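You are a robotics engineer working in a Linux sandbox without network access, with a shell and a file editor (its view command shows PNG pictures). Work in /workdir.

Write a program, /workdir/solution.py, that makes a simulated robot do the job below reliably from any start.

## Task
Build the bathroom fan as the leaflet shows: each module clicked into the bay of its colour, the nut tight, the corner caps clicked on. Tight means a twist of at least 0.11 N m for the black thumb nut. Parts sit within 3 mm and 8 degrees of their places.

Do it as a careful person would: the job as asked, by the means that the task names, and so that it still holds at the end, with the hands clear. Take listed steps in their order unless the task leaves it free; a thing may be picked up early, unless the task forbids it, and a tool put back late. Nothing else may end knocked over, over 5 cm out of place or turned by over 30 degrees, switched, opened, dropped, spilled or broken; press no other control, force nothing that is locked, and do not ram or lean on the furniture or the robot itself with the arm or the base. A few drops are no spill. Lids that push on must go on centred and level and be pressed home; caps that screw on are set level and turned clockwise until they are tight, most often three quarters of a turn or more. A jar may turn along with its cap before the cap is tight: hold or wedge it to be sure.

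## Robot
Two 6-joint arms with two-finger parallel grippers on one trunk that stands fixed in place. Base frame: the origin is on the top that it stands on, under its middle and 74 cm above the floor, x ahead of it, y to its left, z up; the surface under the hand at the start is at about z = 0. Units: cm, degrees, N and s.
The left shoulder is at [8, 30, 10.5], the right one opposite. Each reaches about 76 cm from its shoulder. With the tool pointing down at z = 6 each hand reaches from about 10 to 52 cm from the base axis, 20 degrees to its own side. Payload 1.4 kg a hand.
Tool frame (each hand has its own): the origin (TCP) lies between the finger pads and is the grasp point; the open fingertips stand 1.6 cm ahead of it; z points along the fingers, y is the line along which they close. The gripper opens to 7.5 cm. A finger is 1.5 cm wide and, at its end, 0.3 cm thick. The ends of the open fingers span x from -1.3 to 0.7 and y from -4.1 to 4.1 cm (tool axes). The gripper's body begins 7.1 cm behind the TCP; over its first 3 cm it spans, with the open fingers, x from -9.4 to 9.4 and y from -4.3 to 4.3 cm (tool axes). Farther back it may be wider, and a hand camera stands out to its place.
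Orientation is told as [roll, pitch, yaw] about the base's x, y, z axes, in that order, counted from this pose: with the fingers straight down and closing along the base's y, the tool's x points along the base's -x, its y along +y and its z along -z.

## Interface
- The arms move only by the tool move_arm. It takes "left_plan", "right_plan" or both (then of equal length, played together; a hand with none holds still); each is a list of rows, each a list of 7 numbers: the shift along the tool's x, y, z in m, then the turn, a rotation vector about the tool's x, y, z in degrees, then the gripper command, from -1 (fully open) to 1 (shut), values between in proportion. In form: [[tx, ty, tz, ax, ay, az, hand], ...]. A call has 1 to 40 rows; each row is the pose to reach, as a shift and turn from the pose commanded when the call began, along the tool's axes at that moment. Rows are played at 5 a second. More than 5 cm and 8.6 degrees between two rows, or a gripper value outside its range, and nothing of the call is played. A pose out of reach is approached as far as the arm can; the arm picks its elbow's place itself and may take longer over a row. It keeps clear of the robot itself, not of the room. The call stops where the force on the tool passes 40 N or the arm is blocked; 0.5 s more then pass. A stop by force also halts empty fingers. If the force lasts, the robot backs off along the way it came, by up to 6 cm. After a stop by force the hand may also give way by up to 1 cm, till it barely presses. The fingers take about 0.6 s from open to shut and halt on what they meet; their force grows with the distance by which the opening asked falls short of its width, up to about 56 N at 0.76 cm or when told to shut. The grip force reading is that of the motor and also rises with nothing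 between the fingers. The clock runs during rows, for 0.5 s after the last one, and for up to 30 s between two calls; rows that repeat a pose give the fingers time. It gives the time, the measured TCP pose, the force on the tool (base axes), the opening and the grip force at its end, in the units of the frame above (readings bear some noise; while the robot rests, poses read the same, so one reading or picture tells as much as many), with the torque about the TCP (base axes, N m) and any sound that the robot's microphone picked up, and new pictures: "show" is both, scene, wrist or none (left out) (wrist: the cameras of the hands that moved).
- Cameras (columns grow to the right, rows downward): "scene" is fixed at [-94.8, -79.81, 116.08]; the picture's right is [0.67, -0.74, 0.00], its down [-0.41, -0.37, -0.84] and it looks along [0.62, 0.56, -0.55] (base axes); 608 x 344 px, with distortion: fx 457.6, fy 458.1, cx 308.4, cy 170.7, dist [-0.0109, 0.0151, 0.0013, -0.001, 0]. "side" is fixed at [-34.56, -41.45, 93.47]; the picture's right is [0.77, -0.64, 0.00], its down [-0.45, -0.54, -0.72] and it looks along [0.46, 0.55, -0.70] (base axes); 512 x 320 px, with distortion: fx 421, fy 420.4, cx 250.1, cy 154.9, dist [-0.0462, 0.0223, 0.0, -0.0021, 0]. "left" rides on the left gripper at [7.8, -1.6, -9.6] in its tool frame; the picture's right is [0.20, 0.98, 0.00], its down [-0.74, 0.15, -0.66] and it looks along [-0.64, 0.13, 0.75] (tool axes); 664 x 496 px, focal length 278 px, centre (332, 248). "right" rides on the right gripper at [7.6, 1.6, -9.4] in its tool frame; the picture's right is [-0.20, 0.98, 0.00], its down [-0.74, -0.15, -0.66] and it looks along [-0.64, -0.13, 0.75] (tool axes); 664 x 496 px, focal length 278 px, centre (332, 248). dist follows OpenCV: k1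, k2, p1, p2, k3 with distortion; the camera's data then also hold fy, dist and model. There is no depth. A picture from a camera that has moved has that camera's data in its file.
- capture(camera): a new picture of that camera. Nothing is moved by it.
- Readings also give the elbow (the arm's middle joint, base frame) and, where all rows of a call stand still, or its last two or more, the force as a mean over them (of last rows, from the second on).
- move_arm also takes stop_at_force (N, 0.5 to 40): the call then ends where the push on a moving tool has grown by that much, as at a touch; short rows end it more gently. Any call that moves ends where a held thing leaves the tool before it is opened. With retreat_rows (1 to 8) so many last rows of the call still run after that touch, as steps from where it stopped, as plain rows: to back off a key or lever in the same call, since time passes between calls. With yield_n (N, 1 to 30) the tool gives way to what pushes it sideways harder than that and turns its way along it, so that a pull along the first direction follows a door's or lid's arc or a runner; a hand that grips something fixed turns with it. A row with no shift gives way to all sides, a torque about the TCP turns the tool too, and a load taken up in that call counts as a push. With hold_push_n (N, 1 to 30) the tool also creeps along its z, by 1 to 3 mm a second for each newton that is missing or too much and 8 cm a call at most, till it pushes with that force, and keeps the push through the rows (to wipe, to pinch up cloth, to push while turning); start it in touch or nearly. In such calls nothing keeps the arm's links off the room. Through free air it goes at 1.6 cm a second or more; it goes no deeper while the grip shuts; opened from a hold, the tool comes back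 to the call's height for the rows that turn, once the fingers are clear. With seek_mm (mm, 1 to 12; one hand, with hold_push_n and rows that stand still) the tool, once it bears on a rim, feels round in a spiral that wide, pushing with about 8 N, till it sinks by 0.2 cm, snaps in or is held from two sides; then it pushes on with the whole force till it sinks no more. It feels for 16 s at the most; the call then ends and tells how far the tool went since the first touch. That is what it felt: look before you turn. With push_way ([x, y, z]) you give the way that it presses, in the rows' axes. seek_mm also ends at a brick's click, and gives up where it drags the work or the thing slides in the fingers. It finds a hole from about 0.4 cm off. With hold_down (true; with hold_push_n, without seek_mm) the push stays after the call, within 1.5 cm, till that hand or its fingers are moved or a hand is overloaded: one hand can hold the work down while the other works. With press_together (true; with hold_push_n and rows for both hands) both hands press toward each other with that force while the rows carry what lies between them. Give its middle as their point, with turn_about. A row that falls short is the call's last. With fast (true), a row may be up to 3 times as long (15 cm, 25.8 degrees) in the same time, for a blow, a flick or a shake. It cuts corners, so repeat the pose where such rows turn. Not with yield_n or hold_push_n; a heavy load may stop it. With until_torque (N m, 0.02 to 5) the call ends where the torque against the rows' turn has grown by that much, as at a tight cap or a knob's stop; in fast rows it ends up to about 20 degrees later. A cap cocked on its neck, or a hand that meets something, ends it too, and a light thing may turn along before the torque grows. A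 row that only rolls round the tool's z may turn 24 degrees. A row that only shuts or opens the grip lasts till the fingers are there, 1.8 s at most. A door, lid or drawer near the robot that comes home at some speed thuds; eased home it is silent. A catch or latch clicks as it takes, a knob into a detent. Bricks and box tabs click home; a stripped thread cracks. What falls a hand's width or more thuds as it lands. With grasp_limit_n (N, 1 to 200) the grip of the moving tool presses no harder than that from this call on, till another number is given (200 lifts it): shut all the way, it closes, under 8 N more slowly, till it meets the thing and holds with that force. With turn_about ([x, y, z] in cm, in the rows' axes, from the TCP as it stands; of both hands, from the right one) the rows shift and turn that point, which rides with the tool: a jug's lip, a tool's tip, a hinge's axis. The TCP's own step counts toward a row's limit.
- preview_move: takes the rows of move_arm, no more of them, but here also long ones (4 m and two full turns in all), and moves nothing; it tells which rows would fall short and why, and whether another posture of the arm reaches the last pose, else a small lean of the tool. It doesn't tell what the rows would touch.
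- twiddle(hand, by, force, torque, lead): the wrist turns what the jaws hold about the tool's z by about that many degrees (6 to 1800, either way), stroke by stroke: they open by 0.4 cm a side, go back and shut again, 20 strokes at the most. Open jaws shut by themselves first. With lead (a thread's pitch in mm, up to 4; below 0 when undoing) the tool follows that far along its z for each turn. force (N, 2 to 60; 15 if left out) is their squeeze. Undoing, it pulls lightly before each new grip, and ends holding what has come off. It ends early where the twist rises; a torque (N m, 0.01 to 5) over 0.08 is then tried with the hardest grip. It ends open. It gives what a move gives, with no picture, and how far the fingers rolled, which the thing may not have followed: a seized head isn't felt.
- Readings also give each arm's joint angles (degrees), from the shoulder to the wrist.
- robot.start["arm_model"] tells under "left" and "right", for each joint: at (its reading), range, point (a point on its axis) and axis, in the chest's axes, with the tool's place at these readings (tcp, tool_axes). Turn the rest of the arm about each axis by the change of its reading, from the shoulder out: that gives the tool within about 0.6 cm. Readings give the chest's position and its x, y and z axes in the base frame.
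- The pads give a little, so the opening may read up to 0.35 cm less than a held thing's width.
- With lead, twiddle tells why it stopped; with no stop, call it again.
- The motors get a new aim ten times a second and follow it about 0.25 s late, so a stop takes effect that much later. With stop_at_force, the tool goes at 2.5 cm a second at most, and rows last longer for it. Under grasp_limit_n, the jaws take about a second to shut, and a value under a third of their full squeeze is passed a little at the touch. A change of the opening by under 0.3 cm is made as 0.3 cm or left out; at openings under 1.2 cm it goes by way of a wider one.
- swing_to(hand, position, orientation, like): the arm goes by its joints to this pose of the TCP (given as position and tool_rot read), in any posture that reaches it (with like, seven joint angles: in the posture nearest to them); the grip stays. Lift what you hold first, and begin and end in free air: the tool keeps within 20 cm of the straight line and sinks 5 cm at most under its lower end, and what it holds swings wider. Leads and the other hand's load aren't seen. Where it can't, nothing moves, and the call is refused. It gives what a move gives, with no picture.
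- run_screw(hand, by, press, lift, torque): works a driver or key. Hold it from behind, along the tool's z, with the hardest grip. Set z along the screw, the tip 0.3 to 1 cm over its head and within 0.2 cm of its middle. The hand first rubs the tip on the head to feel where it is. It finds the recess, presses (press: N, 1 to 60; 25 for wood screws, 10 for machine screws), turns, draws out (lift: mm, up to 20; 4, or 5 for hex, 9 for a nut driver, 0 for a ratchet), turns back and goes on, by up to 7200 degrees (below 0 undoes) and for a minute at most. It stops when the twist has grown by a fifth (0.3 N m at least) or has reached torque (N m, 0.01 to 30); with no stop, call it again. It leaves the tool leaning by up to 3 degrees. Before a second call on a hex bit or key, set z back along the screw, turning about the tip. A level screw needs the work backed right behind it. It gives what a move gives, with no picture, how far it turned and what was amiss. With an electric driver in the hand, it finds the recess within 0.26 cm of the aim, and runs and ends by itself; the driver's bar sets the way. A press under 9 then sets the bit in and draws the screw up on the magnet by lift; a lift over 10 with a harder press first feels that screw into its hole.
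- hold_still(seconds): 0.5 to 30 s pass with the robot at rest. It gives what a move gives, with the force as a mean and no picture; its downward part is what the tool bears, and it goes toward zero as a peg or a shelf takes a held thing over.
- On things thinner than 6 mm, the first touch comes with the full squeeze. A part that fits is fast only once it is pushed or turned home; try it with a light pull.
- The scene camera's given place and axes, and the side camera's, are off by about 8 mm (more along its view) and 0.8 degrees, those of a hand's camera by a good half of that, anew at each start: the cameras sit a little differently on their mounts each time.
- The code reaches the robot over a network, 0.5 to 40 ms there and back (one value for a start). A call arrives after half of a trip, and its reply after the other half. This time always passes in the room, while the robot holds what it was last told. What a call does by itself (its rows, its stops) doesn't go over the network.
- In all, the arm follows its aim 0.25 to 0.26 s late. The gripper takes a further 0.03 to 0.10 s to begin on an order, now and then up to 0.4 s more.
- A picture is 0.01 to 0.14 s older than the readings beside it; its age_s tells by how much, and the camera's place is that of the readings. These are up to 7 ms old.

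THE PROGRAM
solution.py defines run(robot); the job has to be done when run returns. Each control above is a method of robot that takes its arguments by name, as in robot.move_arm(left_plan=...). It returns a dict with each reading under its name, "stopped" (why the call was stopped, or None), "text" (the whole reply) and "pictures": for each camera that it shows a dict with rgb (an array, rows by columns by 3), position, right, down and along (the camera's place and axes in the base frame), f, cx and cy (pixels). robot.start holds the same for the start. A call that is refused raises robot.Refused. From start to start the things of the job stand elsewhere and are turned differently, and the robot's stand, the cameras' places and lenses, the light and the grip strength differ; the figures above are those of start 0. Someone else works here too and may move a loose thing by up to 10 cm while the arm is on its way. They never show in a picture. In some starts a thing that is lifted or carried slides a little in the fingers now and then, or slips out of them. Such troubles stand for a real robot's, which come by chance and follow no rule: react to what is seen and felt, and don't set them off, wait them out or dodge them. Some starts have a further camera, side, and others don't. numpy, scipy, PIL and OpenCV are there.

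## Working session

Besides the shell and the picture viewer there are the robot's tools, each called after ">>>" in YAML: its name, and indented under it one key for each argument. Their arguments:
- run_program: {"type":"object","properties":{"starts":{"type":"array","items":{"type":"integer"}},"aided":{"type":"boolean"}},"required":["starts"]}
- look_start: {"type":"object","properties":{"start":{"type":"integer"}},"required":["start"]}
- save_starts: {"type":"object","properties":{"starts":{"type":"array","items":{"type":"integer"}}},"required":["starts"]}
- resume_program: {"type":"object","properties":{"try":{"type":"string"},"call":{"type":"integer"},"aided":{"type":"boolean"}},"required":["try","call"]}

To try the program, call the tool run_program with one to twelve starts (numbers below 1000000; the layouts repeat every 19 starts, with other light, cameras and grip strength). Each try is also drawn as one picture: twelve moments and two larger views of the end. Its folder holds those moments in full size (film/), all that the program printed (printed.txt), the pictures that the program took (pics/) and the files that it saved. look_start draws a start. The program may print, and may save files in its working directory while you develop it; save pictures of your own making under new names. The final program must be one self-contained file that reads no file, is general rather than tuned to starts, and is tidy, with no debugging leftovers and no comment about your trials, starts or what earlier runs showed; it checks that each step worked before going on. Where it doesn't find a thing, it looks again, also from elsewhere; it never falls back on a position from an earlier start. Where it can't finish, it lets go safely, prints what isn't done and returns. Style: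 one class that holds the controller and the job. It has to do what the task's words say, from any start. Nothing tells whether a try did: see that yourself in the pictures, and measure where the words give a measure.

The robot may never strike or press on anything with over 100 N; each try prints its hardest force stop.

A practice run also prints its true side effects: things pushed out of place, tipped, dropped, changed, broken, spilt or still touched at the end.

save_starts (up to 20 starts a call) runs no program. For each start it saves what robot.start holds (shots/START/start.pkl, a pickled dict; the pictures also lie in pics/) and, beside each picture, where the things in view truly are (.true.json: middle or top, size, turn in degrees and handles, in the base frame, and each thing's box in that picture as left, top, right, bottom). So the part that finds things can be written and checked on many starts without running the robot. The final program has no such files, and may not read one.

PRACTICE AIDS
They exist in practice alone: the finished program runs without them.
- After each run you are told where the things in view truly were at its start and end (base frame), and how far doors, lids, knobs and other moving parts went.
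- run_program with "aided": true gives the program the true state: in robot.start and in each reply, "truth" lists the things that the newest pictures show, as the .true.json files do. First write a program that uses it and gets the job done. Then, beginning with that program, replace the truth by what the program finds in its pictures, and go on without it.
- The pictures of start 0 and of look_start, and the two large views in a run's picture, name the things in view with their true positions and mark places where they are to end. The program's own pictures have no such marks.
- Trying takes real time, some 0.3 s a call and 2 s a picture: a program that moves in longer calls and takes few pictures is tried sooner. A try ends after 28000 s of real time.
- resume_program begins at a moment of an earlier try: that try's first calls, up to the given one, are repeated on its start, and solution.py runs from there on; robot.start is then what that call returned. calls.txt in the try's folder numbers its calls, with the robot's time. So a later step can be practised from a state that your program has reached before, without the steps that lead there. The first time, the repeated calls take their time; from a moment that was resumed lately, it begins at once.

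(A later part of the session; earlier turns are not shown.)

```bash
cd /workdir; cat src/a_head.py src/a_init.py src/e_find.py
```

```text
"""Builds the bathroom fan: motor, impeller, nut, four modules, grille, four caps.

Lengths are in cm, angles in degrees and forces in N. A pose is a 4 x 4 matrix. A twist is a shift and
a rotation vector along the world's axes. A part's origin is the middle of its underside. A posture is
the six joint angles as the motors read them, signed alike for both arms.
"""
import itertools
import re
from types import SimpleNamespace as Record

import cv2
import numpy as np
from scipy.linalg import block_diag
from scipy.spatial import ConvexHull
from scipy.spatial.transform import Rotation

# The robot.
UPPER_ARM, FOREARM, WRIST, TOOL = 26.4, (-6.0, 24.5), 7.4, (4.4, 0.0, 16.63)
STIFFNESS = np.array([80.0, 80.0, 80.0, 10.0, 10.0, 10.0])      # N m per radian
FRICTION = 1.5                                                  # what the stiff joints lose of a push
FULL_OPENING = 7.5
FINGERS_DOWN = np.diag([-1.0, 1.0, -1.0, 1.0])
FINGER_FRONT = np.array([[0.65, 0.25, 1.55], [0.68, 0.72, -1.13], [0.68, 2.25, -4.8]])
FINGER_BACK = np.array([[-0.62, 0.0, 1.5], [-2.2, 0.0, -0.5], [-2.95, 0.0, -2.5], [-3.95, 0.0, -5.0]])
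# Balls (x, y, z, radius) that cover a finger, counted from its pad, and the rest of the hand.
FINGER_BALLS = np.array(
    [[0.45, 0.12, 1.35, 0.22], [-0.45, 0.12, 1.3, 0.22], [0.35, 0.2, 0.5, 0.35], [-1.15, 0.2, 0.4, 0.35],
     [0.25, 0.3, -0.5, 0.45], [-1.9, 0.25, -0.55, 0.45], [0.1, 0.5, -1.9, 0.6], [-2.8, 0.3, -1.35, 0.5],
     [-3.6, 0.35, -2.15, 0.6], [-0.2, 0.8, -3.5, 0.95], [-4.85, 0.5, -3.3, 0.75], [-6.3, 0.7, -4.45, 0.9],
     [-0.3, 1.3, -5.4, 1.25], [-3.0, 1.2, -5.4, 1.25], [-5.6, 1.2, -5.6, 1.25], [-8.5, 1.3, -5.7, 1.25]])
HAND_BALLS = np.array(
    [[x, y, -7.8, 1.5] for x in (-1.0, -4.4, -7.8) for y in (-3.3, 0.0, 3.3)]
    + [[-4.4, 0.0, -11.2, 3.2], [-4.4, 0.0, -14.5, 3.2], [3.0, 0.0, -11.0, 1.6]])
CAMERA_SIZE = 2.3
# Balls on the links: (number of the joint that carries it, x, y, z, radius).
LINK_BALLS = np.array(
    [[1, 0, 0, 8, 3.4], [1, 0, 0, 14, 3.4], [1, 0, 0, 20, 3.6], [2, 0, 0, 0, 4.6], [2, -5.5, 0, 6, 3.8],
     [2, -6, 0, 12, 3.2], [2, -6, 0, 18, 3.2], [2, -6, 0, 24.5, 3.9], [3, 3.5, 0, -3, 3.0],
     [3, 5.5, 0, -7.4, 3.2], [3, 0, 0, -7.4, 3.2]])
# The mast as blocks (x, y, heading, half x, half y, radius, top).
MAST = [(0, 0, 0, 0, 0, 4.5, 5.0), (-0.5, 0, 0, 0, 0, 2.4, 12.0), (-3.0, 0, 0, 0, 0, 2.6, 22.0), (-7.5, 0, 0, 0, 0, 4.0, 70.0)]
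# Balls that the robot keeps its hands out of: at the mast's foot, along an arm's base, and on its first links.
FOOT_BALLS = np.array([[-1.0, 0, 2.0, 4.9], [0.5, 0, 3.2, 4.9], [0, 0, 8.5, 3.3]])
BASE_BALLS = np.array([[0.55, y, -6.3, 3.92] for y in np.linspace(-7.6, 7.6, 11)])
ROOT_BALLS = np.array([[0, 1.6, 0, 0.1, 5.2], [1, 0.6, 0, 27, 6.3]] + [[1, 1 - z / 10, 0, z, 4.15] for z in range(3, 23, 3)])
# What is unknown about an arm: base shift and tilt, joint offsets, sag, camera shift and turn.
ARM_DOUBT = np.array([2.0, 2.0, 1.0, 0.4, 0.4] + [1.0, 1.5, 1.5, 3.0, 2.5, 2.0] + [0.5] * 3
                     + [0.35] * 3 + [0.35] * 3)
HOME_DOUBT = 0.3                                                # how well the TCP is read at the start
JOINT_PLAY = np.array([0.17, 0.1, 0.12, 0.18, 0.22, 0.22])

# The map of the table: its corner, its cells along x and y, and their size; the chart has cells of 1 cm.
MAP_CORNER, MAP_SHAPE, CELL = np.array([-36.0, -96.0]), (448, 768), 0.25
CHART = MAP_CORNER + np.moveaxis(np.indices(np.array(MAP_SHAPE) // 4), 0, -1)
LEVELS, TALLEST = (0.0, 3.0, 9.0, 18.0), 28.0
# From the logarithms of red, green and blue to brightness, greenness and warmth.
TINTS = np.array([[1 / 3, 1 / 3, 1 / 3], [-0.5, 1, -0.5], [0.5, 0, -0.5]])

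# The fan. "half" and "radius" give a part's outline, "nip" the height of the fingertips on it.
PLATE, WELL, BAY_WALL, PIN_TOP, CUP_RIM, PIN = 7.4, 4.6, 7.9, 10.8, 3.6, 6.59
CORNERS = np.array([[-1, -1], [1, -1], [1, 1], [-1, 1]])
BAYS = {"blue": (6.12, 0.0), "black": (-6.12, 0.0), "orange": (0.0, -6.12), "green": (0.0, 6.12)}
MODULE = dict(radius=0.0, top=1.7, nip=0.75, folds=2, entry=7.9, seat=7.4, swivel=3.0, clicks=True)
ROUND = dict(half=(0, 0), folds=12, swivel=0.0, clicks=False)
KINDS = {
    "motor": Record(**dict(ROUND, radius=2.06, top=3.6, nip=2.5, entry=3.5, seat=1.8, folds=2, swivel=5.0)),
    "impeller": Record(**dict(ROUND, radius=1.61, top=2.4, nip=1.5, entry=9.0, seat=5.5)),
    "nut": Record(**dict(ROUND, radius=1.1, top=1.4, nip=0.4, entry=9.0, seat=8.5)),
    "blue": Record(half=(0.9, 1.2), **MODULE),
    "black": Record(half=(0.9, 1.45), **MODULE),
    "orange": Record(half=(1.6, 0.9), **MODULE),
    "green": Record(half=(2.1, 0.9), **MODULE),
    "grille": Record(**dict(ROUND, radius=1.95, top=3.8, nip=2.65, entry=9.0, seat=7.6, folds=4, swivel=1.5)),
    "cap": Record(**dict(ROUND, radius=0.8, top=1.4, nip=0.4, entry=10.8, seat=9.8, clicks=True)),
}
NUT_HOME, NUT_PITCH, NUT_TORQUE = 7.9, 0.1, 0.18
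GRILLE_FACE, SHAFT_TOP, COPPER_BAND = 2.3, 7.2, (1.11, 2.465)
LUG = Record(middle=2.21, half=np.array([0.2, 0.2]), top=1.5)
BAY_COLOURS = {"blue": (0.12, 0.3, 0.6), "black": (0.08, 0.08, 0.08), "orange": (1.0, 0.5, 0.1), "green": (0.15, 0.48, 0.15)}
# A loose part's colours, the telling one first, the radius within which they prevail, and that of its shadow.
LOOKS = {"motor": ("grey orange black", 2.0, 4.0), "impeller": ("grey", 3.6, 5.0), "grille": ("white black", 7.5, 11.5),
         "nut": ("black", 1.0, 2.0), "cap": ("grey", 0.7, 1.6), "black": ("black grey", 1.2, 2.6),
         "blue": ("blue grey", 1.2, 2.4), "orange": ("orange grey", 1.2, 2.6), "green": ("green grey", 1.3, 3.0)}
STEPS = ([(kind, (0, 0)) for kind in ("motor", "impeller", "nut")] + list(BAYS.items()) + [("grille", (0, 0))]
         + [("cap", place) for place in PIN * CORNERS])
# Upright blocks (x, y, half x, half y, radius, top) that make up a thing.
BLOCKS = {name: [(0, 0, *kind.half, kind.radius, kind.top)] for name, kind in KINDS.items()}
BLOCKS["motor"] += [(0, 0, 0, 0, 0.35, SHAFT_TOP)]
BLOCKS["impeller"] += [(0, 0, 0, 0, 4.3, 1.4)]
BLOCKS["grille"] += [(0, 0, 8, 8, 0, GRILLE_FACE)]
BLOCKS["housing"] = ([(0, 0, 8, 8, 0, PLATE), (0, 0, 9, 9, 0, 1.1), (0, 0, 12, 1.5, 0, 0.6)]
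                     + [(*xy, 1.9, 1.9, 0, PLATE) for xy in 6.85 * CORNERS]
                     + [(*xy, 0, 0, 0.8, 9.3) for xy in PIN * CORNERS]
                     + [(*xy, 0, 0, 0.4, PIN_TOP) for xy in PIN * CORNERS])


def shift(x=0.0, y=0.0, z=0.0):
    """The pose, or array of poses, that shifts by so much."""
    way = np.stack(np.broadcast_arrays(x, y, z), -1)
    pose = np.tile(np.eye(4), way.shape[:-1] + (1, 1))
    pose[..., :3, 3] = way
    return pose


def turn(axis, degrees):
    """The pose, or array of poses, that turns about the axis "x", "y" or "z"."""
    angle = np.radians(degrees)
    i, j = {"x": (1, 2), "y": (2, 0), "z": (0, 1)}[axis]
    pose = np.tile(np.eye(4), np.shape(angle) + (1, 1))
    pose[..., i, i] = pose[..., j, j] = np.cos(angle)
    pose[..., j, i], pose[..., i, j] = np.sin(angle), -np.sin(angle)
    return pose


def carried(pose, points):
    """The points as a pose, or each of an array of poses, carries them."""
    return points @ np.swapaxes(pose[..., :3, :3], -1, -2) + pose[..., None, :3, 3]


def twisted(pose, twist):
    """The pose shifted, and turned about its own origin."""
    result = pose.copy()
    result[:3, :3] = Rotation.from_rotvec(twist[3:], degrees=True).as_matrix() @ pose[:3, :3]
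    result[:3, 3] += twist[:3]
    return result


def twist_between(start, end):
    spin = Rotation.from_matrix(end[:3, :3] @ start[:3, :3].T).as_rotvec(degrees=True)
    return np.r_[end[:3, 3] - start[:3, 3], spin]


def hinge_twists(axes, pivots, point):
    """As columns, the twists at a point for one degree about each of these axes."""
    return np.vstack([np.radians(np.cross(axes, point - pivots)).T, np.transpose(axes)])


def heading(pose):
    return np.degrees(np.arctan2(pose[1, 0], pose[0, 0]))


def slant(pose):
    return np.degrees(np.arccos(np.clip(pose[2, 2], -1, 1)))


def upright(pose):
    return shift(*pose[:3, 3]) @ turn("z", heading(pose))


def grid(*axes):
    """All combinations of the values, as one flat array for each axis."""
    return [values.ravel() for values in np.meshgrid(*axes, indexing="ij")]


def span(reach, step):
    """Evenly spaced values from -reach to reach, zero among them."""
    count = int(np.ceil(reach / step))
    return np.linspace(-reach, reach, 2 * count + 1)


def line(start, end, count, sign=0, trim=0.15):
    """Edge samples (point, tangent, sign); the sign is 1 where it is brighter to the edge's right."""
    start, way = np.array(start, float), np.subtract(end, start)
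    points = start + way * np.linspace(trim, 1 - trim, count)[:, None]
    return np.hstack([points, np.tile(np.r_[way / np.linalg.norm(way), sign], (count, 1))])


def arc(centre, radius, count, sign=0, middle=0.0, reach=np.pi):
    """Edge samples on a level circle, anticlockwise, within so many radians of a direction."""
    angle = middle + reach * ((2 * np.arange(count) + 1) / count - 1)
    outward = np.stack([np.cos(angle), np.sin(angle), np.zeros(count)], 1)
    return np.hstack([centre + radius * outward, np.cross([0, 0, 1], outward), np.full((count, 1), sign)])


def sides(centre, half, z):
    """The four sides of a level rectangle, anticlockwise, as (start, end, outward normal)."""
    for a, b in zip(CORNERS, np.roll(CORNERS, -1, 0)):
        yield np.r_[centre + a * half, z], np.r_[centre + b * half, z], np.r_[(a + b) / 2, 0]


def block_corners(block, bottom=0.0):
    x, y, half_x, half_y, radius, top = block
    outline = arc([x, y, 0], radius, 16)[:, :2] if radius else [x, y] + CORNERS * [half_x, half_y]
    return np.array([[*point, z] for point in outline for z in (bottom, top)])


def disc(radius):
    """A round kernel of that radius in cells."""
    return np.uint8(np.hypot(*np.meshgrid(*[span(np.ceil(radius), 1)] * 2)) <= radius)


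def hull_planes(points):
    return np.unique(ConvexHull(points).equations.round(5), axis=0)


class FanBuilder:
    """The controller of both arms and the job."""

    class Stuck(Exception):
        """The job can't go on."""

    class Setback(Exception):
        """A step has failed and may be tried again."""

    def __init__(self, robot):
        self.robot = robot
        self.estimate = np.zeros(3 + 2 * len(ARM_DOUBT))
        self.covariance = np.diag(np.r_[[1e3] * 3, ARM_DOUBT ** 2, ARM_DOUBT ** 2])
        self.sightings, self.surveys, self.leads, self.twists, self.clicked = [], [], [], [], False
        self.housing = Record(kind="housing", pose=None, fitted=False, seat=np.eye(4))
        self.parts = [Record(kind=kind, pose=None, fitted=False, moves=0, tried=[], seat=shift(*place, KINDS[kind].seat))
                      for kind, place in STEPS]
        self.arms = [self.describe_arm(name, number) for number, name in enumerate(("left", "right"))]
        self.table = np.zeros(CHART.shape[:2], bool)
        self.curiosity = np.max([np.linalg.norm(CHART - arm.base[:2, 3], axis=2) < 62 for arm in self.arms], 0) * 1.0
        self.margins, self.worker = None, self.arms[0]
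    # ------------------------------------------------------------------ choosing views

    def lookouts(self, arm, count=24000):
        """A wide choice of postures to take pictures from."""
        low, high = [-140, 14, 7, -12, -25, -110], [140, 54, 36, 35, 25, 110]
        bearing, out, up, tilt, lean, roll = np.random.default_rng(0).uniform(low, high, (count, 6)).T
        bends = np.tile(self.in_plane(arm, *(values[:count // 24] for values in (out, up, tilt))), (24, 1))
        postures = np.c_[bearing, bends, lean, roll]
        return postures[self.leeway(arm, postures) > 4]

    def in_free_view(self, arm, postures, points):
        """For each posture, which of the points the camera sees past the open hand, and from how far."""
        tool = self.tool(arm, postures)
        eye = (tool @ self.true_mount(arm))[:, None, :3, 3]
        rays = np.float32(points - eye) @ np.float32(tool[:, :3, :3])
        ahead, aside = (np.degrees(np.arctan2(sign * rays[..., k], rays[..., 2])) for k, sign in ((0, -1), (1, arm.side)))
        free = (ahead > 4) & (aside > -38) & (aside < 42) & ((ahead < 33) | (ahead < 50) & (np.abs(aside - 8) < 14))
        distance = np.linalg.norm(rays, axis=-1)
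        return free & (eye[..., 2] - points[..., 2] > 0.55 * distance), distance

    def vagueness(self, arm):
        """How far the hand may be from where it is believed to be."""
        return 2.0 / (1 + sum(sighting.view.arm is arm for sighting in self.sightings))

    def safest(self, arm, postures):
        """Those of the postures, not looked from before, that keep clear of all, or else nearest to the known."""
        for survey in self.surveys:
            if survey.arm is arm and survey.spent:
                postures = postures[np.abs(postures - survey.posture).max(1) > 12]
        if not len(postures):
            return postures
        room = self.clearance(arm, postures, FULL_OPENING)
        wary = np.where(room.all > 2 + self.vagueness(arm), room.wary, -np.inf)
        return postures[wary > min(1.5, max(np.sort(wary)[-12:][0], -12))]

    def view_from(self, arm, postures):
        """Takes a picture from the first of the postures that the arm can get to; None if there is none."""
        self.engage(arm)
        if arm.grip > -1:
            self.set_opening(arm, FULL_OPENING)
        for posture in postures[:8]:
            reply = self.travel(arm, posture, look=True)
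            if reply is not None:
                return self.view_of(arm, reply)
        return None

    def facing(self, arm, point, nearest, farthest):
        """Safe postures from which the camera sees a point from so far, past what stands on the table."""
        free, distance = self.in_free_view(arm, arm.lookouts, point[None])
        postures = arm.lookouts[(free & (distance > nearest) & (distance < farthest))[:, 0]][:900]
        eyes = (self.tool(arm, postures) @ self.true_mount(arm))[:, None, :3, 3]
        lines = point + (eyes - point) * np.linspace(0.25, 0.9, 10)[:, None]
        trunk = np.array([(*arm.base[:2, 3], 0, 0, 0, 4.6, 30.0)])
        return self.safest(arm, postures[self.block_distance(np.vstack([self.obstacles(), trunk]), lines).min(1) > 1.5])

    def arms_near(self, point):
        """The arms, the one that is handier for that point first."""
        return sorted(self.arms, key=lambda arm: max(np.linalg.norm(arm.base[:2, 3] - point[:2]), 42) - 6 * (arm is self.worker))

    def explore(self):
        """Takes the picture that shows most of what is still worth a look; None if nothing is."""
        from_table = cv2.distanceTransform(np.uint8(~self.table), cv2.DIST_L2, 3)
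        worth = self.curiosity * np.where(self.table, 0.1, np.exp(-from_table / 8))
        if self.housing.pose is not None:
            worth *= np.exp(-np.linalg.norm(CHART - self.housing.pose[:2, 3], axis=2) / 40)
        points = np.dstack([CHART, 0 * worth])
        worth = cv2.blur(worth * (self.block_distance(self.obstacles(), points) > 0), (3, 3))[1::3, 1::3]
        points, worth = points[1::3, 1::3][worth > 1e-3], worth[worth > 1e-3]
        options = []
        for arm in self.arms:
            postures = self.safest(arm, arm.lookouts[len(self.surveys) % 7::7])
            free, distance = self.in_free_view(arm, postures, points)
            gains = (free & (distance < 44)) @ worth * (1 if arm is self.worker else 0.25)
            gains /= 1 + np.abs(postures - arm.posture).max(1, initial=0) / 300
            options.append((gains.max(initial=0), arm, postures[np.argsort(-gains)]))
        for gain, arm, postures in sorted(options, key=lambda option: -option[0]):
            view = self.view_from(arm, postures) if gain > 0.03 else None
            if view:
                return view
        return None

    def take_in(self, view):
        """Charts what a view shows, and looks for the parts in it."""
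        self.chart(view)
        free, distance = self.in_free_view(view.arm, view.posture[None], np.dstack([CHART, 0 * self.table]).reshape(-1, 3))
        near = (distance < 48).reshape(self.table.shape)
        self.curiosity[near & free.reshape(near.shape)] *= 0.3
        self.curiosity[near & (self.overhead(view, view.table, 0, 4) > 0.7)] *= 0.2
        if self.sightings:
            self.notice(view)

    # ------------------------------------------------------------------ finding the housing

    def spot_bays(self, view, heights=(-3.0, 0.0, 3.0)):
        """The likeliest poses of the housing, judged by the colours of its bays."""
        found = []
        for height in heights:
            image = cv2.blur(self.overhead(view, view.rgb, PLATE + height, 2), (2, 2))
            colours = image / (cv2.dilate(image, np.ones((9, 9))) + 10)
            likeness = {name: np.maximum(1 - np.linalg.norm(colours - np.float32(colour), axis=2) / 0.5, 0)
                        * (0.3 if name == "black" else 1) * image.any(2) for name, colour in BAY_COLOURS.items()}
            for yaw in range(0, 360, 6):
                places = carried(turn("z", yaw), np.array([[*BAYS[name], 0] for name in likeness]))[:, :2]
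                score = sum(np.roll(layer, -np.round(place / (2 * CELL)).astype(int), (0, 1))
                            for layer, place in zip(likeness.values(), places))
                best = np.array(np.unravel_index(np.argmax(score), score.shape))
                found.append((score.max(), shift(*(MAP_CORNER + (best - 0.5) * 2 * CELL), height) @ turn("z", yaw)))
        return sorted(found, key=lambda entry: -entry[0])[:3]

    def find_housing(self, views):
        """Goes to look where these views suggest the housing, then all over, till a hand's camera has it."""
        hints = sorted((self.spot_bays(view, [0.0])[0] for view in views), key=lambda hint: -hint[0])
        places = [pose[:3, 3] + [0, 0, PLATE] for score, pose in hints[:2] if score > 0.9]
        for attempt in range(24):
            view = None
            if attempt < 2 * len(places):
                place = places[attempt // 2]
                arm = self.arms_near(place)[0]
                postures = self.facing(arm, place, 22, 36)
                view = self.view_from(arm, postures[np.argsort(np.abs(postures - arm.posture).max(1))])
            view = view or self.explore()
            if view is None:
                break
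            self.measure_fingers(view)
            found = self.sight_housing(view)
            self.take_in(view)
            if found:
                return
        raise self.Stuck("the housing wasn't found")

    def learn_arm(self, arm, count=6):
        """Views the housing, once for all, from the postures that tell the most about the arm's errors."""
        for _ in range(0 if arm.known else count):
            self.engage(arm)
            postures, worth = self.facing(arm, self.housing.pose[:3, 3] + [0, 0, PLATE + 1], 14, 34)[:200], []
            for posture in postures:
                view = self.placed(Record(arm=arm, posture=posture))
                noise = self.sensitivity(view, self.housing.pose[:3, 3])[1] + np.diag([0.03] * 3 + [0.15] * 3) ** 2
                doubt = self.doubt_about(view, self.housing, self.housing.pose)
                worth.append(np.linalg.slogdet(doubt + noise)[1] - np.linalg.slogdet(noise)[1]
                             - np.abs(posture - arm.posture).max() / 100)
            view = self.view_from(arm, postures[np.argsort(worth)[::-1]])
            if view is None:
                break
            self.measure_fingers(view)
            self.sight_housing(view)
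            self.take_in(view)
        arm.known = True

    # ------------------------------------------------------------------ finding the parts

    def spot_parts(self, view, kinds):
        """Leads to loose parts: patches of a part's colours and size that have bare table around them."""
        if view.table_tint is None:
            return []
        bright, green, warm = np.moveaxis(view.tints - view.table_tint, 2, 0)
        plain = (green < -0.05) & (np.abs(warm) < 0.12)
        colours = {"blue": (warm < -0.25) & (green < 0.1), "green": (green > 0.2) & (np.abs(warm) < 0.15), "orange": warm > 0.25,
                   "black": plain & (bright < -0.55), "grey": plain & (bright > -1.2), "white": plain & (bright > 0)}
        leads, eye, off_table = [], view.camera[:3, 3], view.clear & (view.table == 0)
        for kind in kinds:
            names, core, rim = LOOKS[kind]
            step, height = 1 + (core > 1.5), 0.55 * KINDS[kind].top
            alike = [colours[name] & off_table for name in names.split()]
            layers = self.overhead(view, np.float32(np.dstack([view.clear, np.any(alike, 0), alike[0], view.table])), height, step)
            inner, middle, outer = (cv2.filter2D(layers, -1, np.float32(disc(radius / CELL / step))) * (CELL * step) ** 2 / np.pi
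                                    for radius in (core, rim, rim + 1))
            inner, ring = inner / np.maximum(inner[..., :1], 0.8 * core ** 2), (outer - middle) / np.maximum((outer - middle)[..., :1], 1.4 * rim)
            score = inner[..., 1] * np.minimum(middle[..., 2] / 0.3, 1) - ring[..., 1] - np.maximum(0.6 - ring[..., 3], 0) * (core < 5)
            score = cv2.GaussianBlur(score, (0, 0), 0.3 * core / CELL / step)
            for cell in np.argwhere((score > 0.3) & (score == cv2.dilate(score, disc(rim / CELL / step)))):
                point = np.r_[MAP_CORNER + cell * CELL * step, height]
                sight_line = point + (eye - point) * np.linspace(0, 0.9, 40)[:, None]
                if np.linalg.norm(eye - point) < min(55, 2.6 * eye[2]) and self.block_distance(self.obstacles(), sight_line).min() > 0:
                    leads.append(Record(kind=kind, pose=shift(*point[:2]), score=score[tuple(cell)], visits=0, fitted=False))
        return sorted(leads, key=lambda lead: -lead.score)

    def sight_part(self, view, part, slack, yaws=(0,)):
        """Looks for a loose part within about so far of its pose, turned by these yaws; gives the fit or None."""
        slope, play = self.sensitivity(view, part.pose[:3, 3])
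        doubt = np.diag(slope @ self.covariance @ slope.T + play)
        doubt = np.diag(np.r_[slack ** 2, slack ** 2, doubt[2:5], min(12 * slack, 12) ** 2])
        standing = shift(z=-part.pose[2, 3]) @ upright(part.pose)
        fits = [fit for fit in (self.match(view, part, standing @ turn("z", yaw), doubt) for yaw in yaws) if fit]
        fit = max(fits, key=lambda fit: fit.quality, default=None)
        if fit and part.kind == "motor" and len(yaws) > 1:
            fit = self.match(view, part, self.turned_to_lugs(view, fit.pose), doubt * np.diag([0.1, 0.1, 1, 1, 1, 0.1]))
        return fit if fit and fit.quality > 0.6 else None

    def place_part(self, part, fit):
        relative = np.linalg.solve(fit.view.camera, fit.pose)
        self.calibrate(fit, part)
        part.pose = upright(self.placed(fit.view).camera @ relative)

    def missing(self, kind):
        return [part for part in self.parts if part.kind == kind and part.pose is None]

    def is_bare(self, view, pose):
        """Whether a view shows nothing but table around a place."""
        around = np.vstack([arc([0, 0, 0.7], radius, 10)[:, :3] for radius in (0.4, 0.8, 1 + self.vagueness(view.arm))])
        pixels = self.pixels(view, carried(pose, around))
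        return self.in_frame(view, pixels).all() and self.sample(view.table, pixels).min() > 0.9

    def is_taken(self, pose):
        """Whether something known stands at a place."""
        return self.block_distance(self.obstacles(), pose[None, :3, 3])[0] < 0.3

    def notice(self, view):
        """Forgets the parts whose places are bare, and follows up what looks like a missing one."""
        for part in self.parts:
            if part.pose is not None and not part.fitted and self.is_bare(view, part.pose):
                self.lose(part, part.pose)
        for lead in self.spot_parts(view, [kind for kind in KINDS if self.missing(kind)]):
            if not self.missing(lead.kind) or self.is_taken(lead.pose):
                continue
            fit = self.sight_part(view, lead, 0.9, np.arange(0, 360 / KINDS[lead.kind].folds, 90 if lead.kind == "motor" else 30))
            if fit is None:
                continue
            near = np.linalg.norm(fit.pose[:3, 3] - view.camera[:3, 3]) < 27 + 12 * (lead.kind == "grille")
            if near and fit.quality > 0.75 and (fit.share > 0.7 or fit.count > 100):
                self.place_part(self.missing(lead.kind)[0], fit)
                continue
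            lead.pose, lead.score = shift(*fit.pose[:2, 3]), lead.score * fit.quality
            twins = [old for old in self.leads if old.kind == lead.kind and np.linalg.norm(old.pose - lead.pose) < 2]
            lead.visits = max((old.visits for old in twins), default=0)
            self.leads = [old for old in self.leads if not any(old is twin for twin in twins)] + [lead]
        self.leads = [lead for lead in self.leads if not self.is_taken(lead.pose) and not self.is_bare(view, lead.pose)]

    def lose(self, part, last_pose):
        """Gives a part up as missing, and has the search begin around where it was."""
        part.pose = None
        self.curiosity += 0.2 + 30 * np.exp(-(np.linalg.norm(CHART - last_pose[:2, 3], axis=2) / 12) ** 2)

    def follow_lead(self, kinds, least):
        """Takes a close picture of the best lead to one of these kinds that scores so much; None if there is none."""
        for lead in sorted(self.leads, key=lambda lead: -lead.score / 2 ** lead.visits):
            if lead.kind in kinds and lead.score / 2 ** lead.visits > least:
                lead.visits += 1
                point = lead.pose[:3, 3] + [0, 0, 1]
                for arm in self.arms_near(point):
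                    postures = self.facing(arm, point, *((22, 34) if lead.kind == "grille" else (14, 24)))
                    view = self.view_from(arm, postures[np.argsort(np.abs(postures - arm.posture).max(1))])
                    if view:
                        return view
        return None

    def locate(self, parts, patience):
        """Looks around, in at most so many pictures, till these parts are found; tells whether they are."""
        for count in range(patience):
            kinds = {part.kind for part in parts if part.pose is None}
            view = kinds and (self.follow_lead(kinds, 0.15 if count % 3 == 2 else 0.35) or self.explore() or self.follow_lead(kinds, 0.04))
            if not view:
                break
            self.take_in(view)
        return all(part.pose is not None for part in parts)

    def insist_on(self, part):
        """Finds a part; if it isn't found at once, doubts all that was found before and searches the whole table anew."""
        if self.locate([part], 30):
            return
        self.curiosity, self.leads = self.curiosity + 1, []
        for survey in self.surveys:
            survey.spent = False
        for other in self.parts:
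            if other.pose is not None and not other.fitted and other.kind not in ("motor", "impeller", "grille"):
                self.lose(other, other.pose)
        if not self.locate([part], 50):
            raise self.Stuck(f"the {part.kind} part wasn't found")
```

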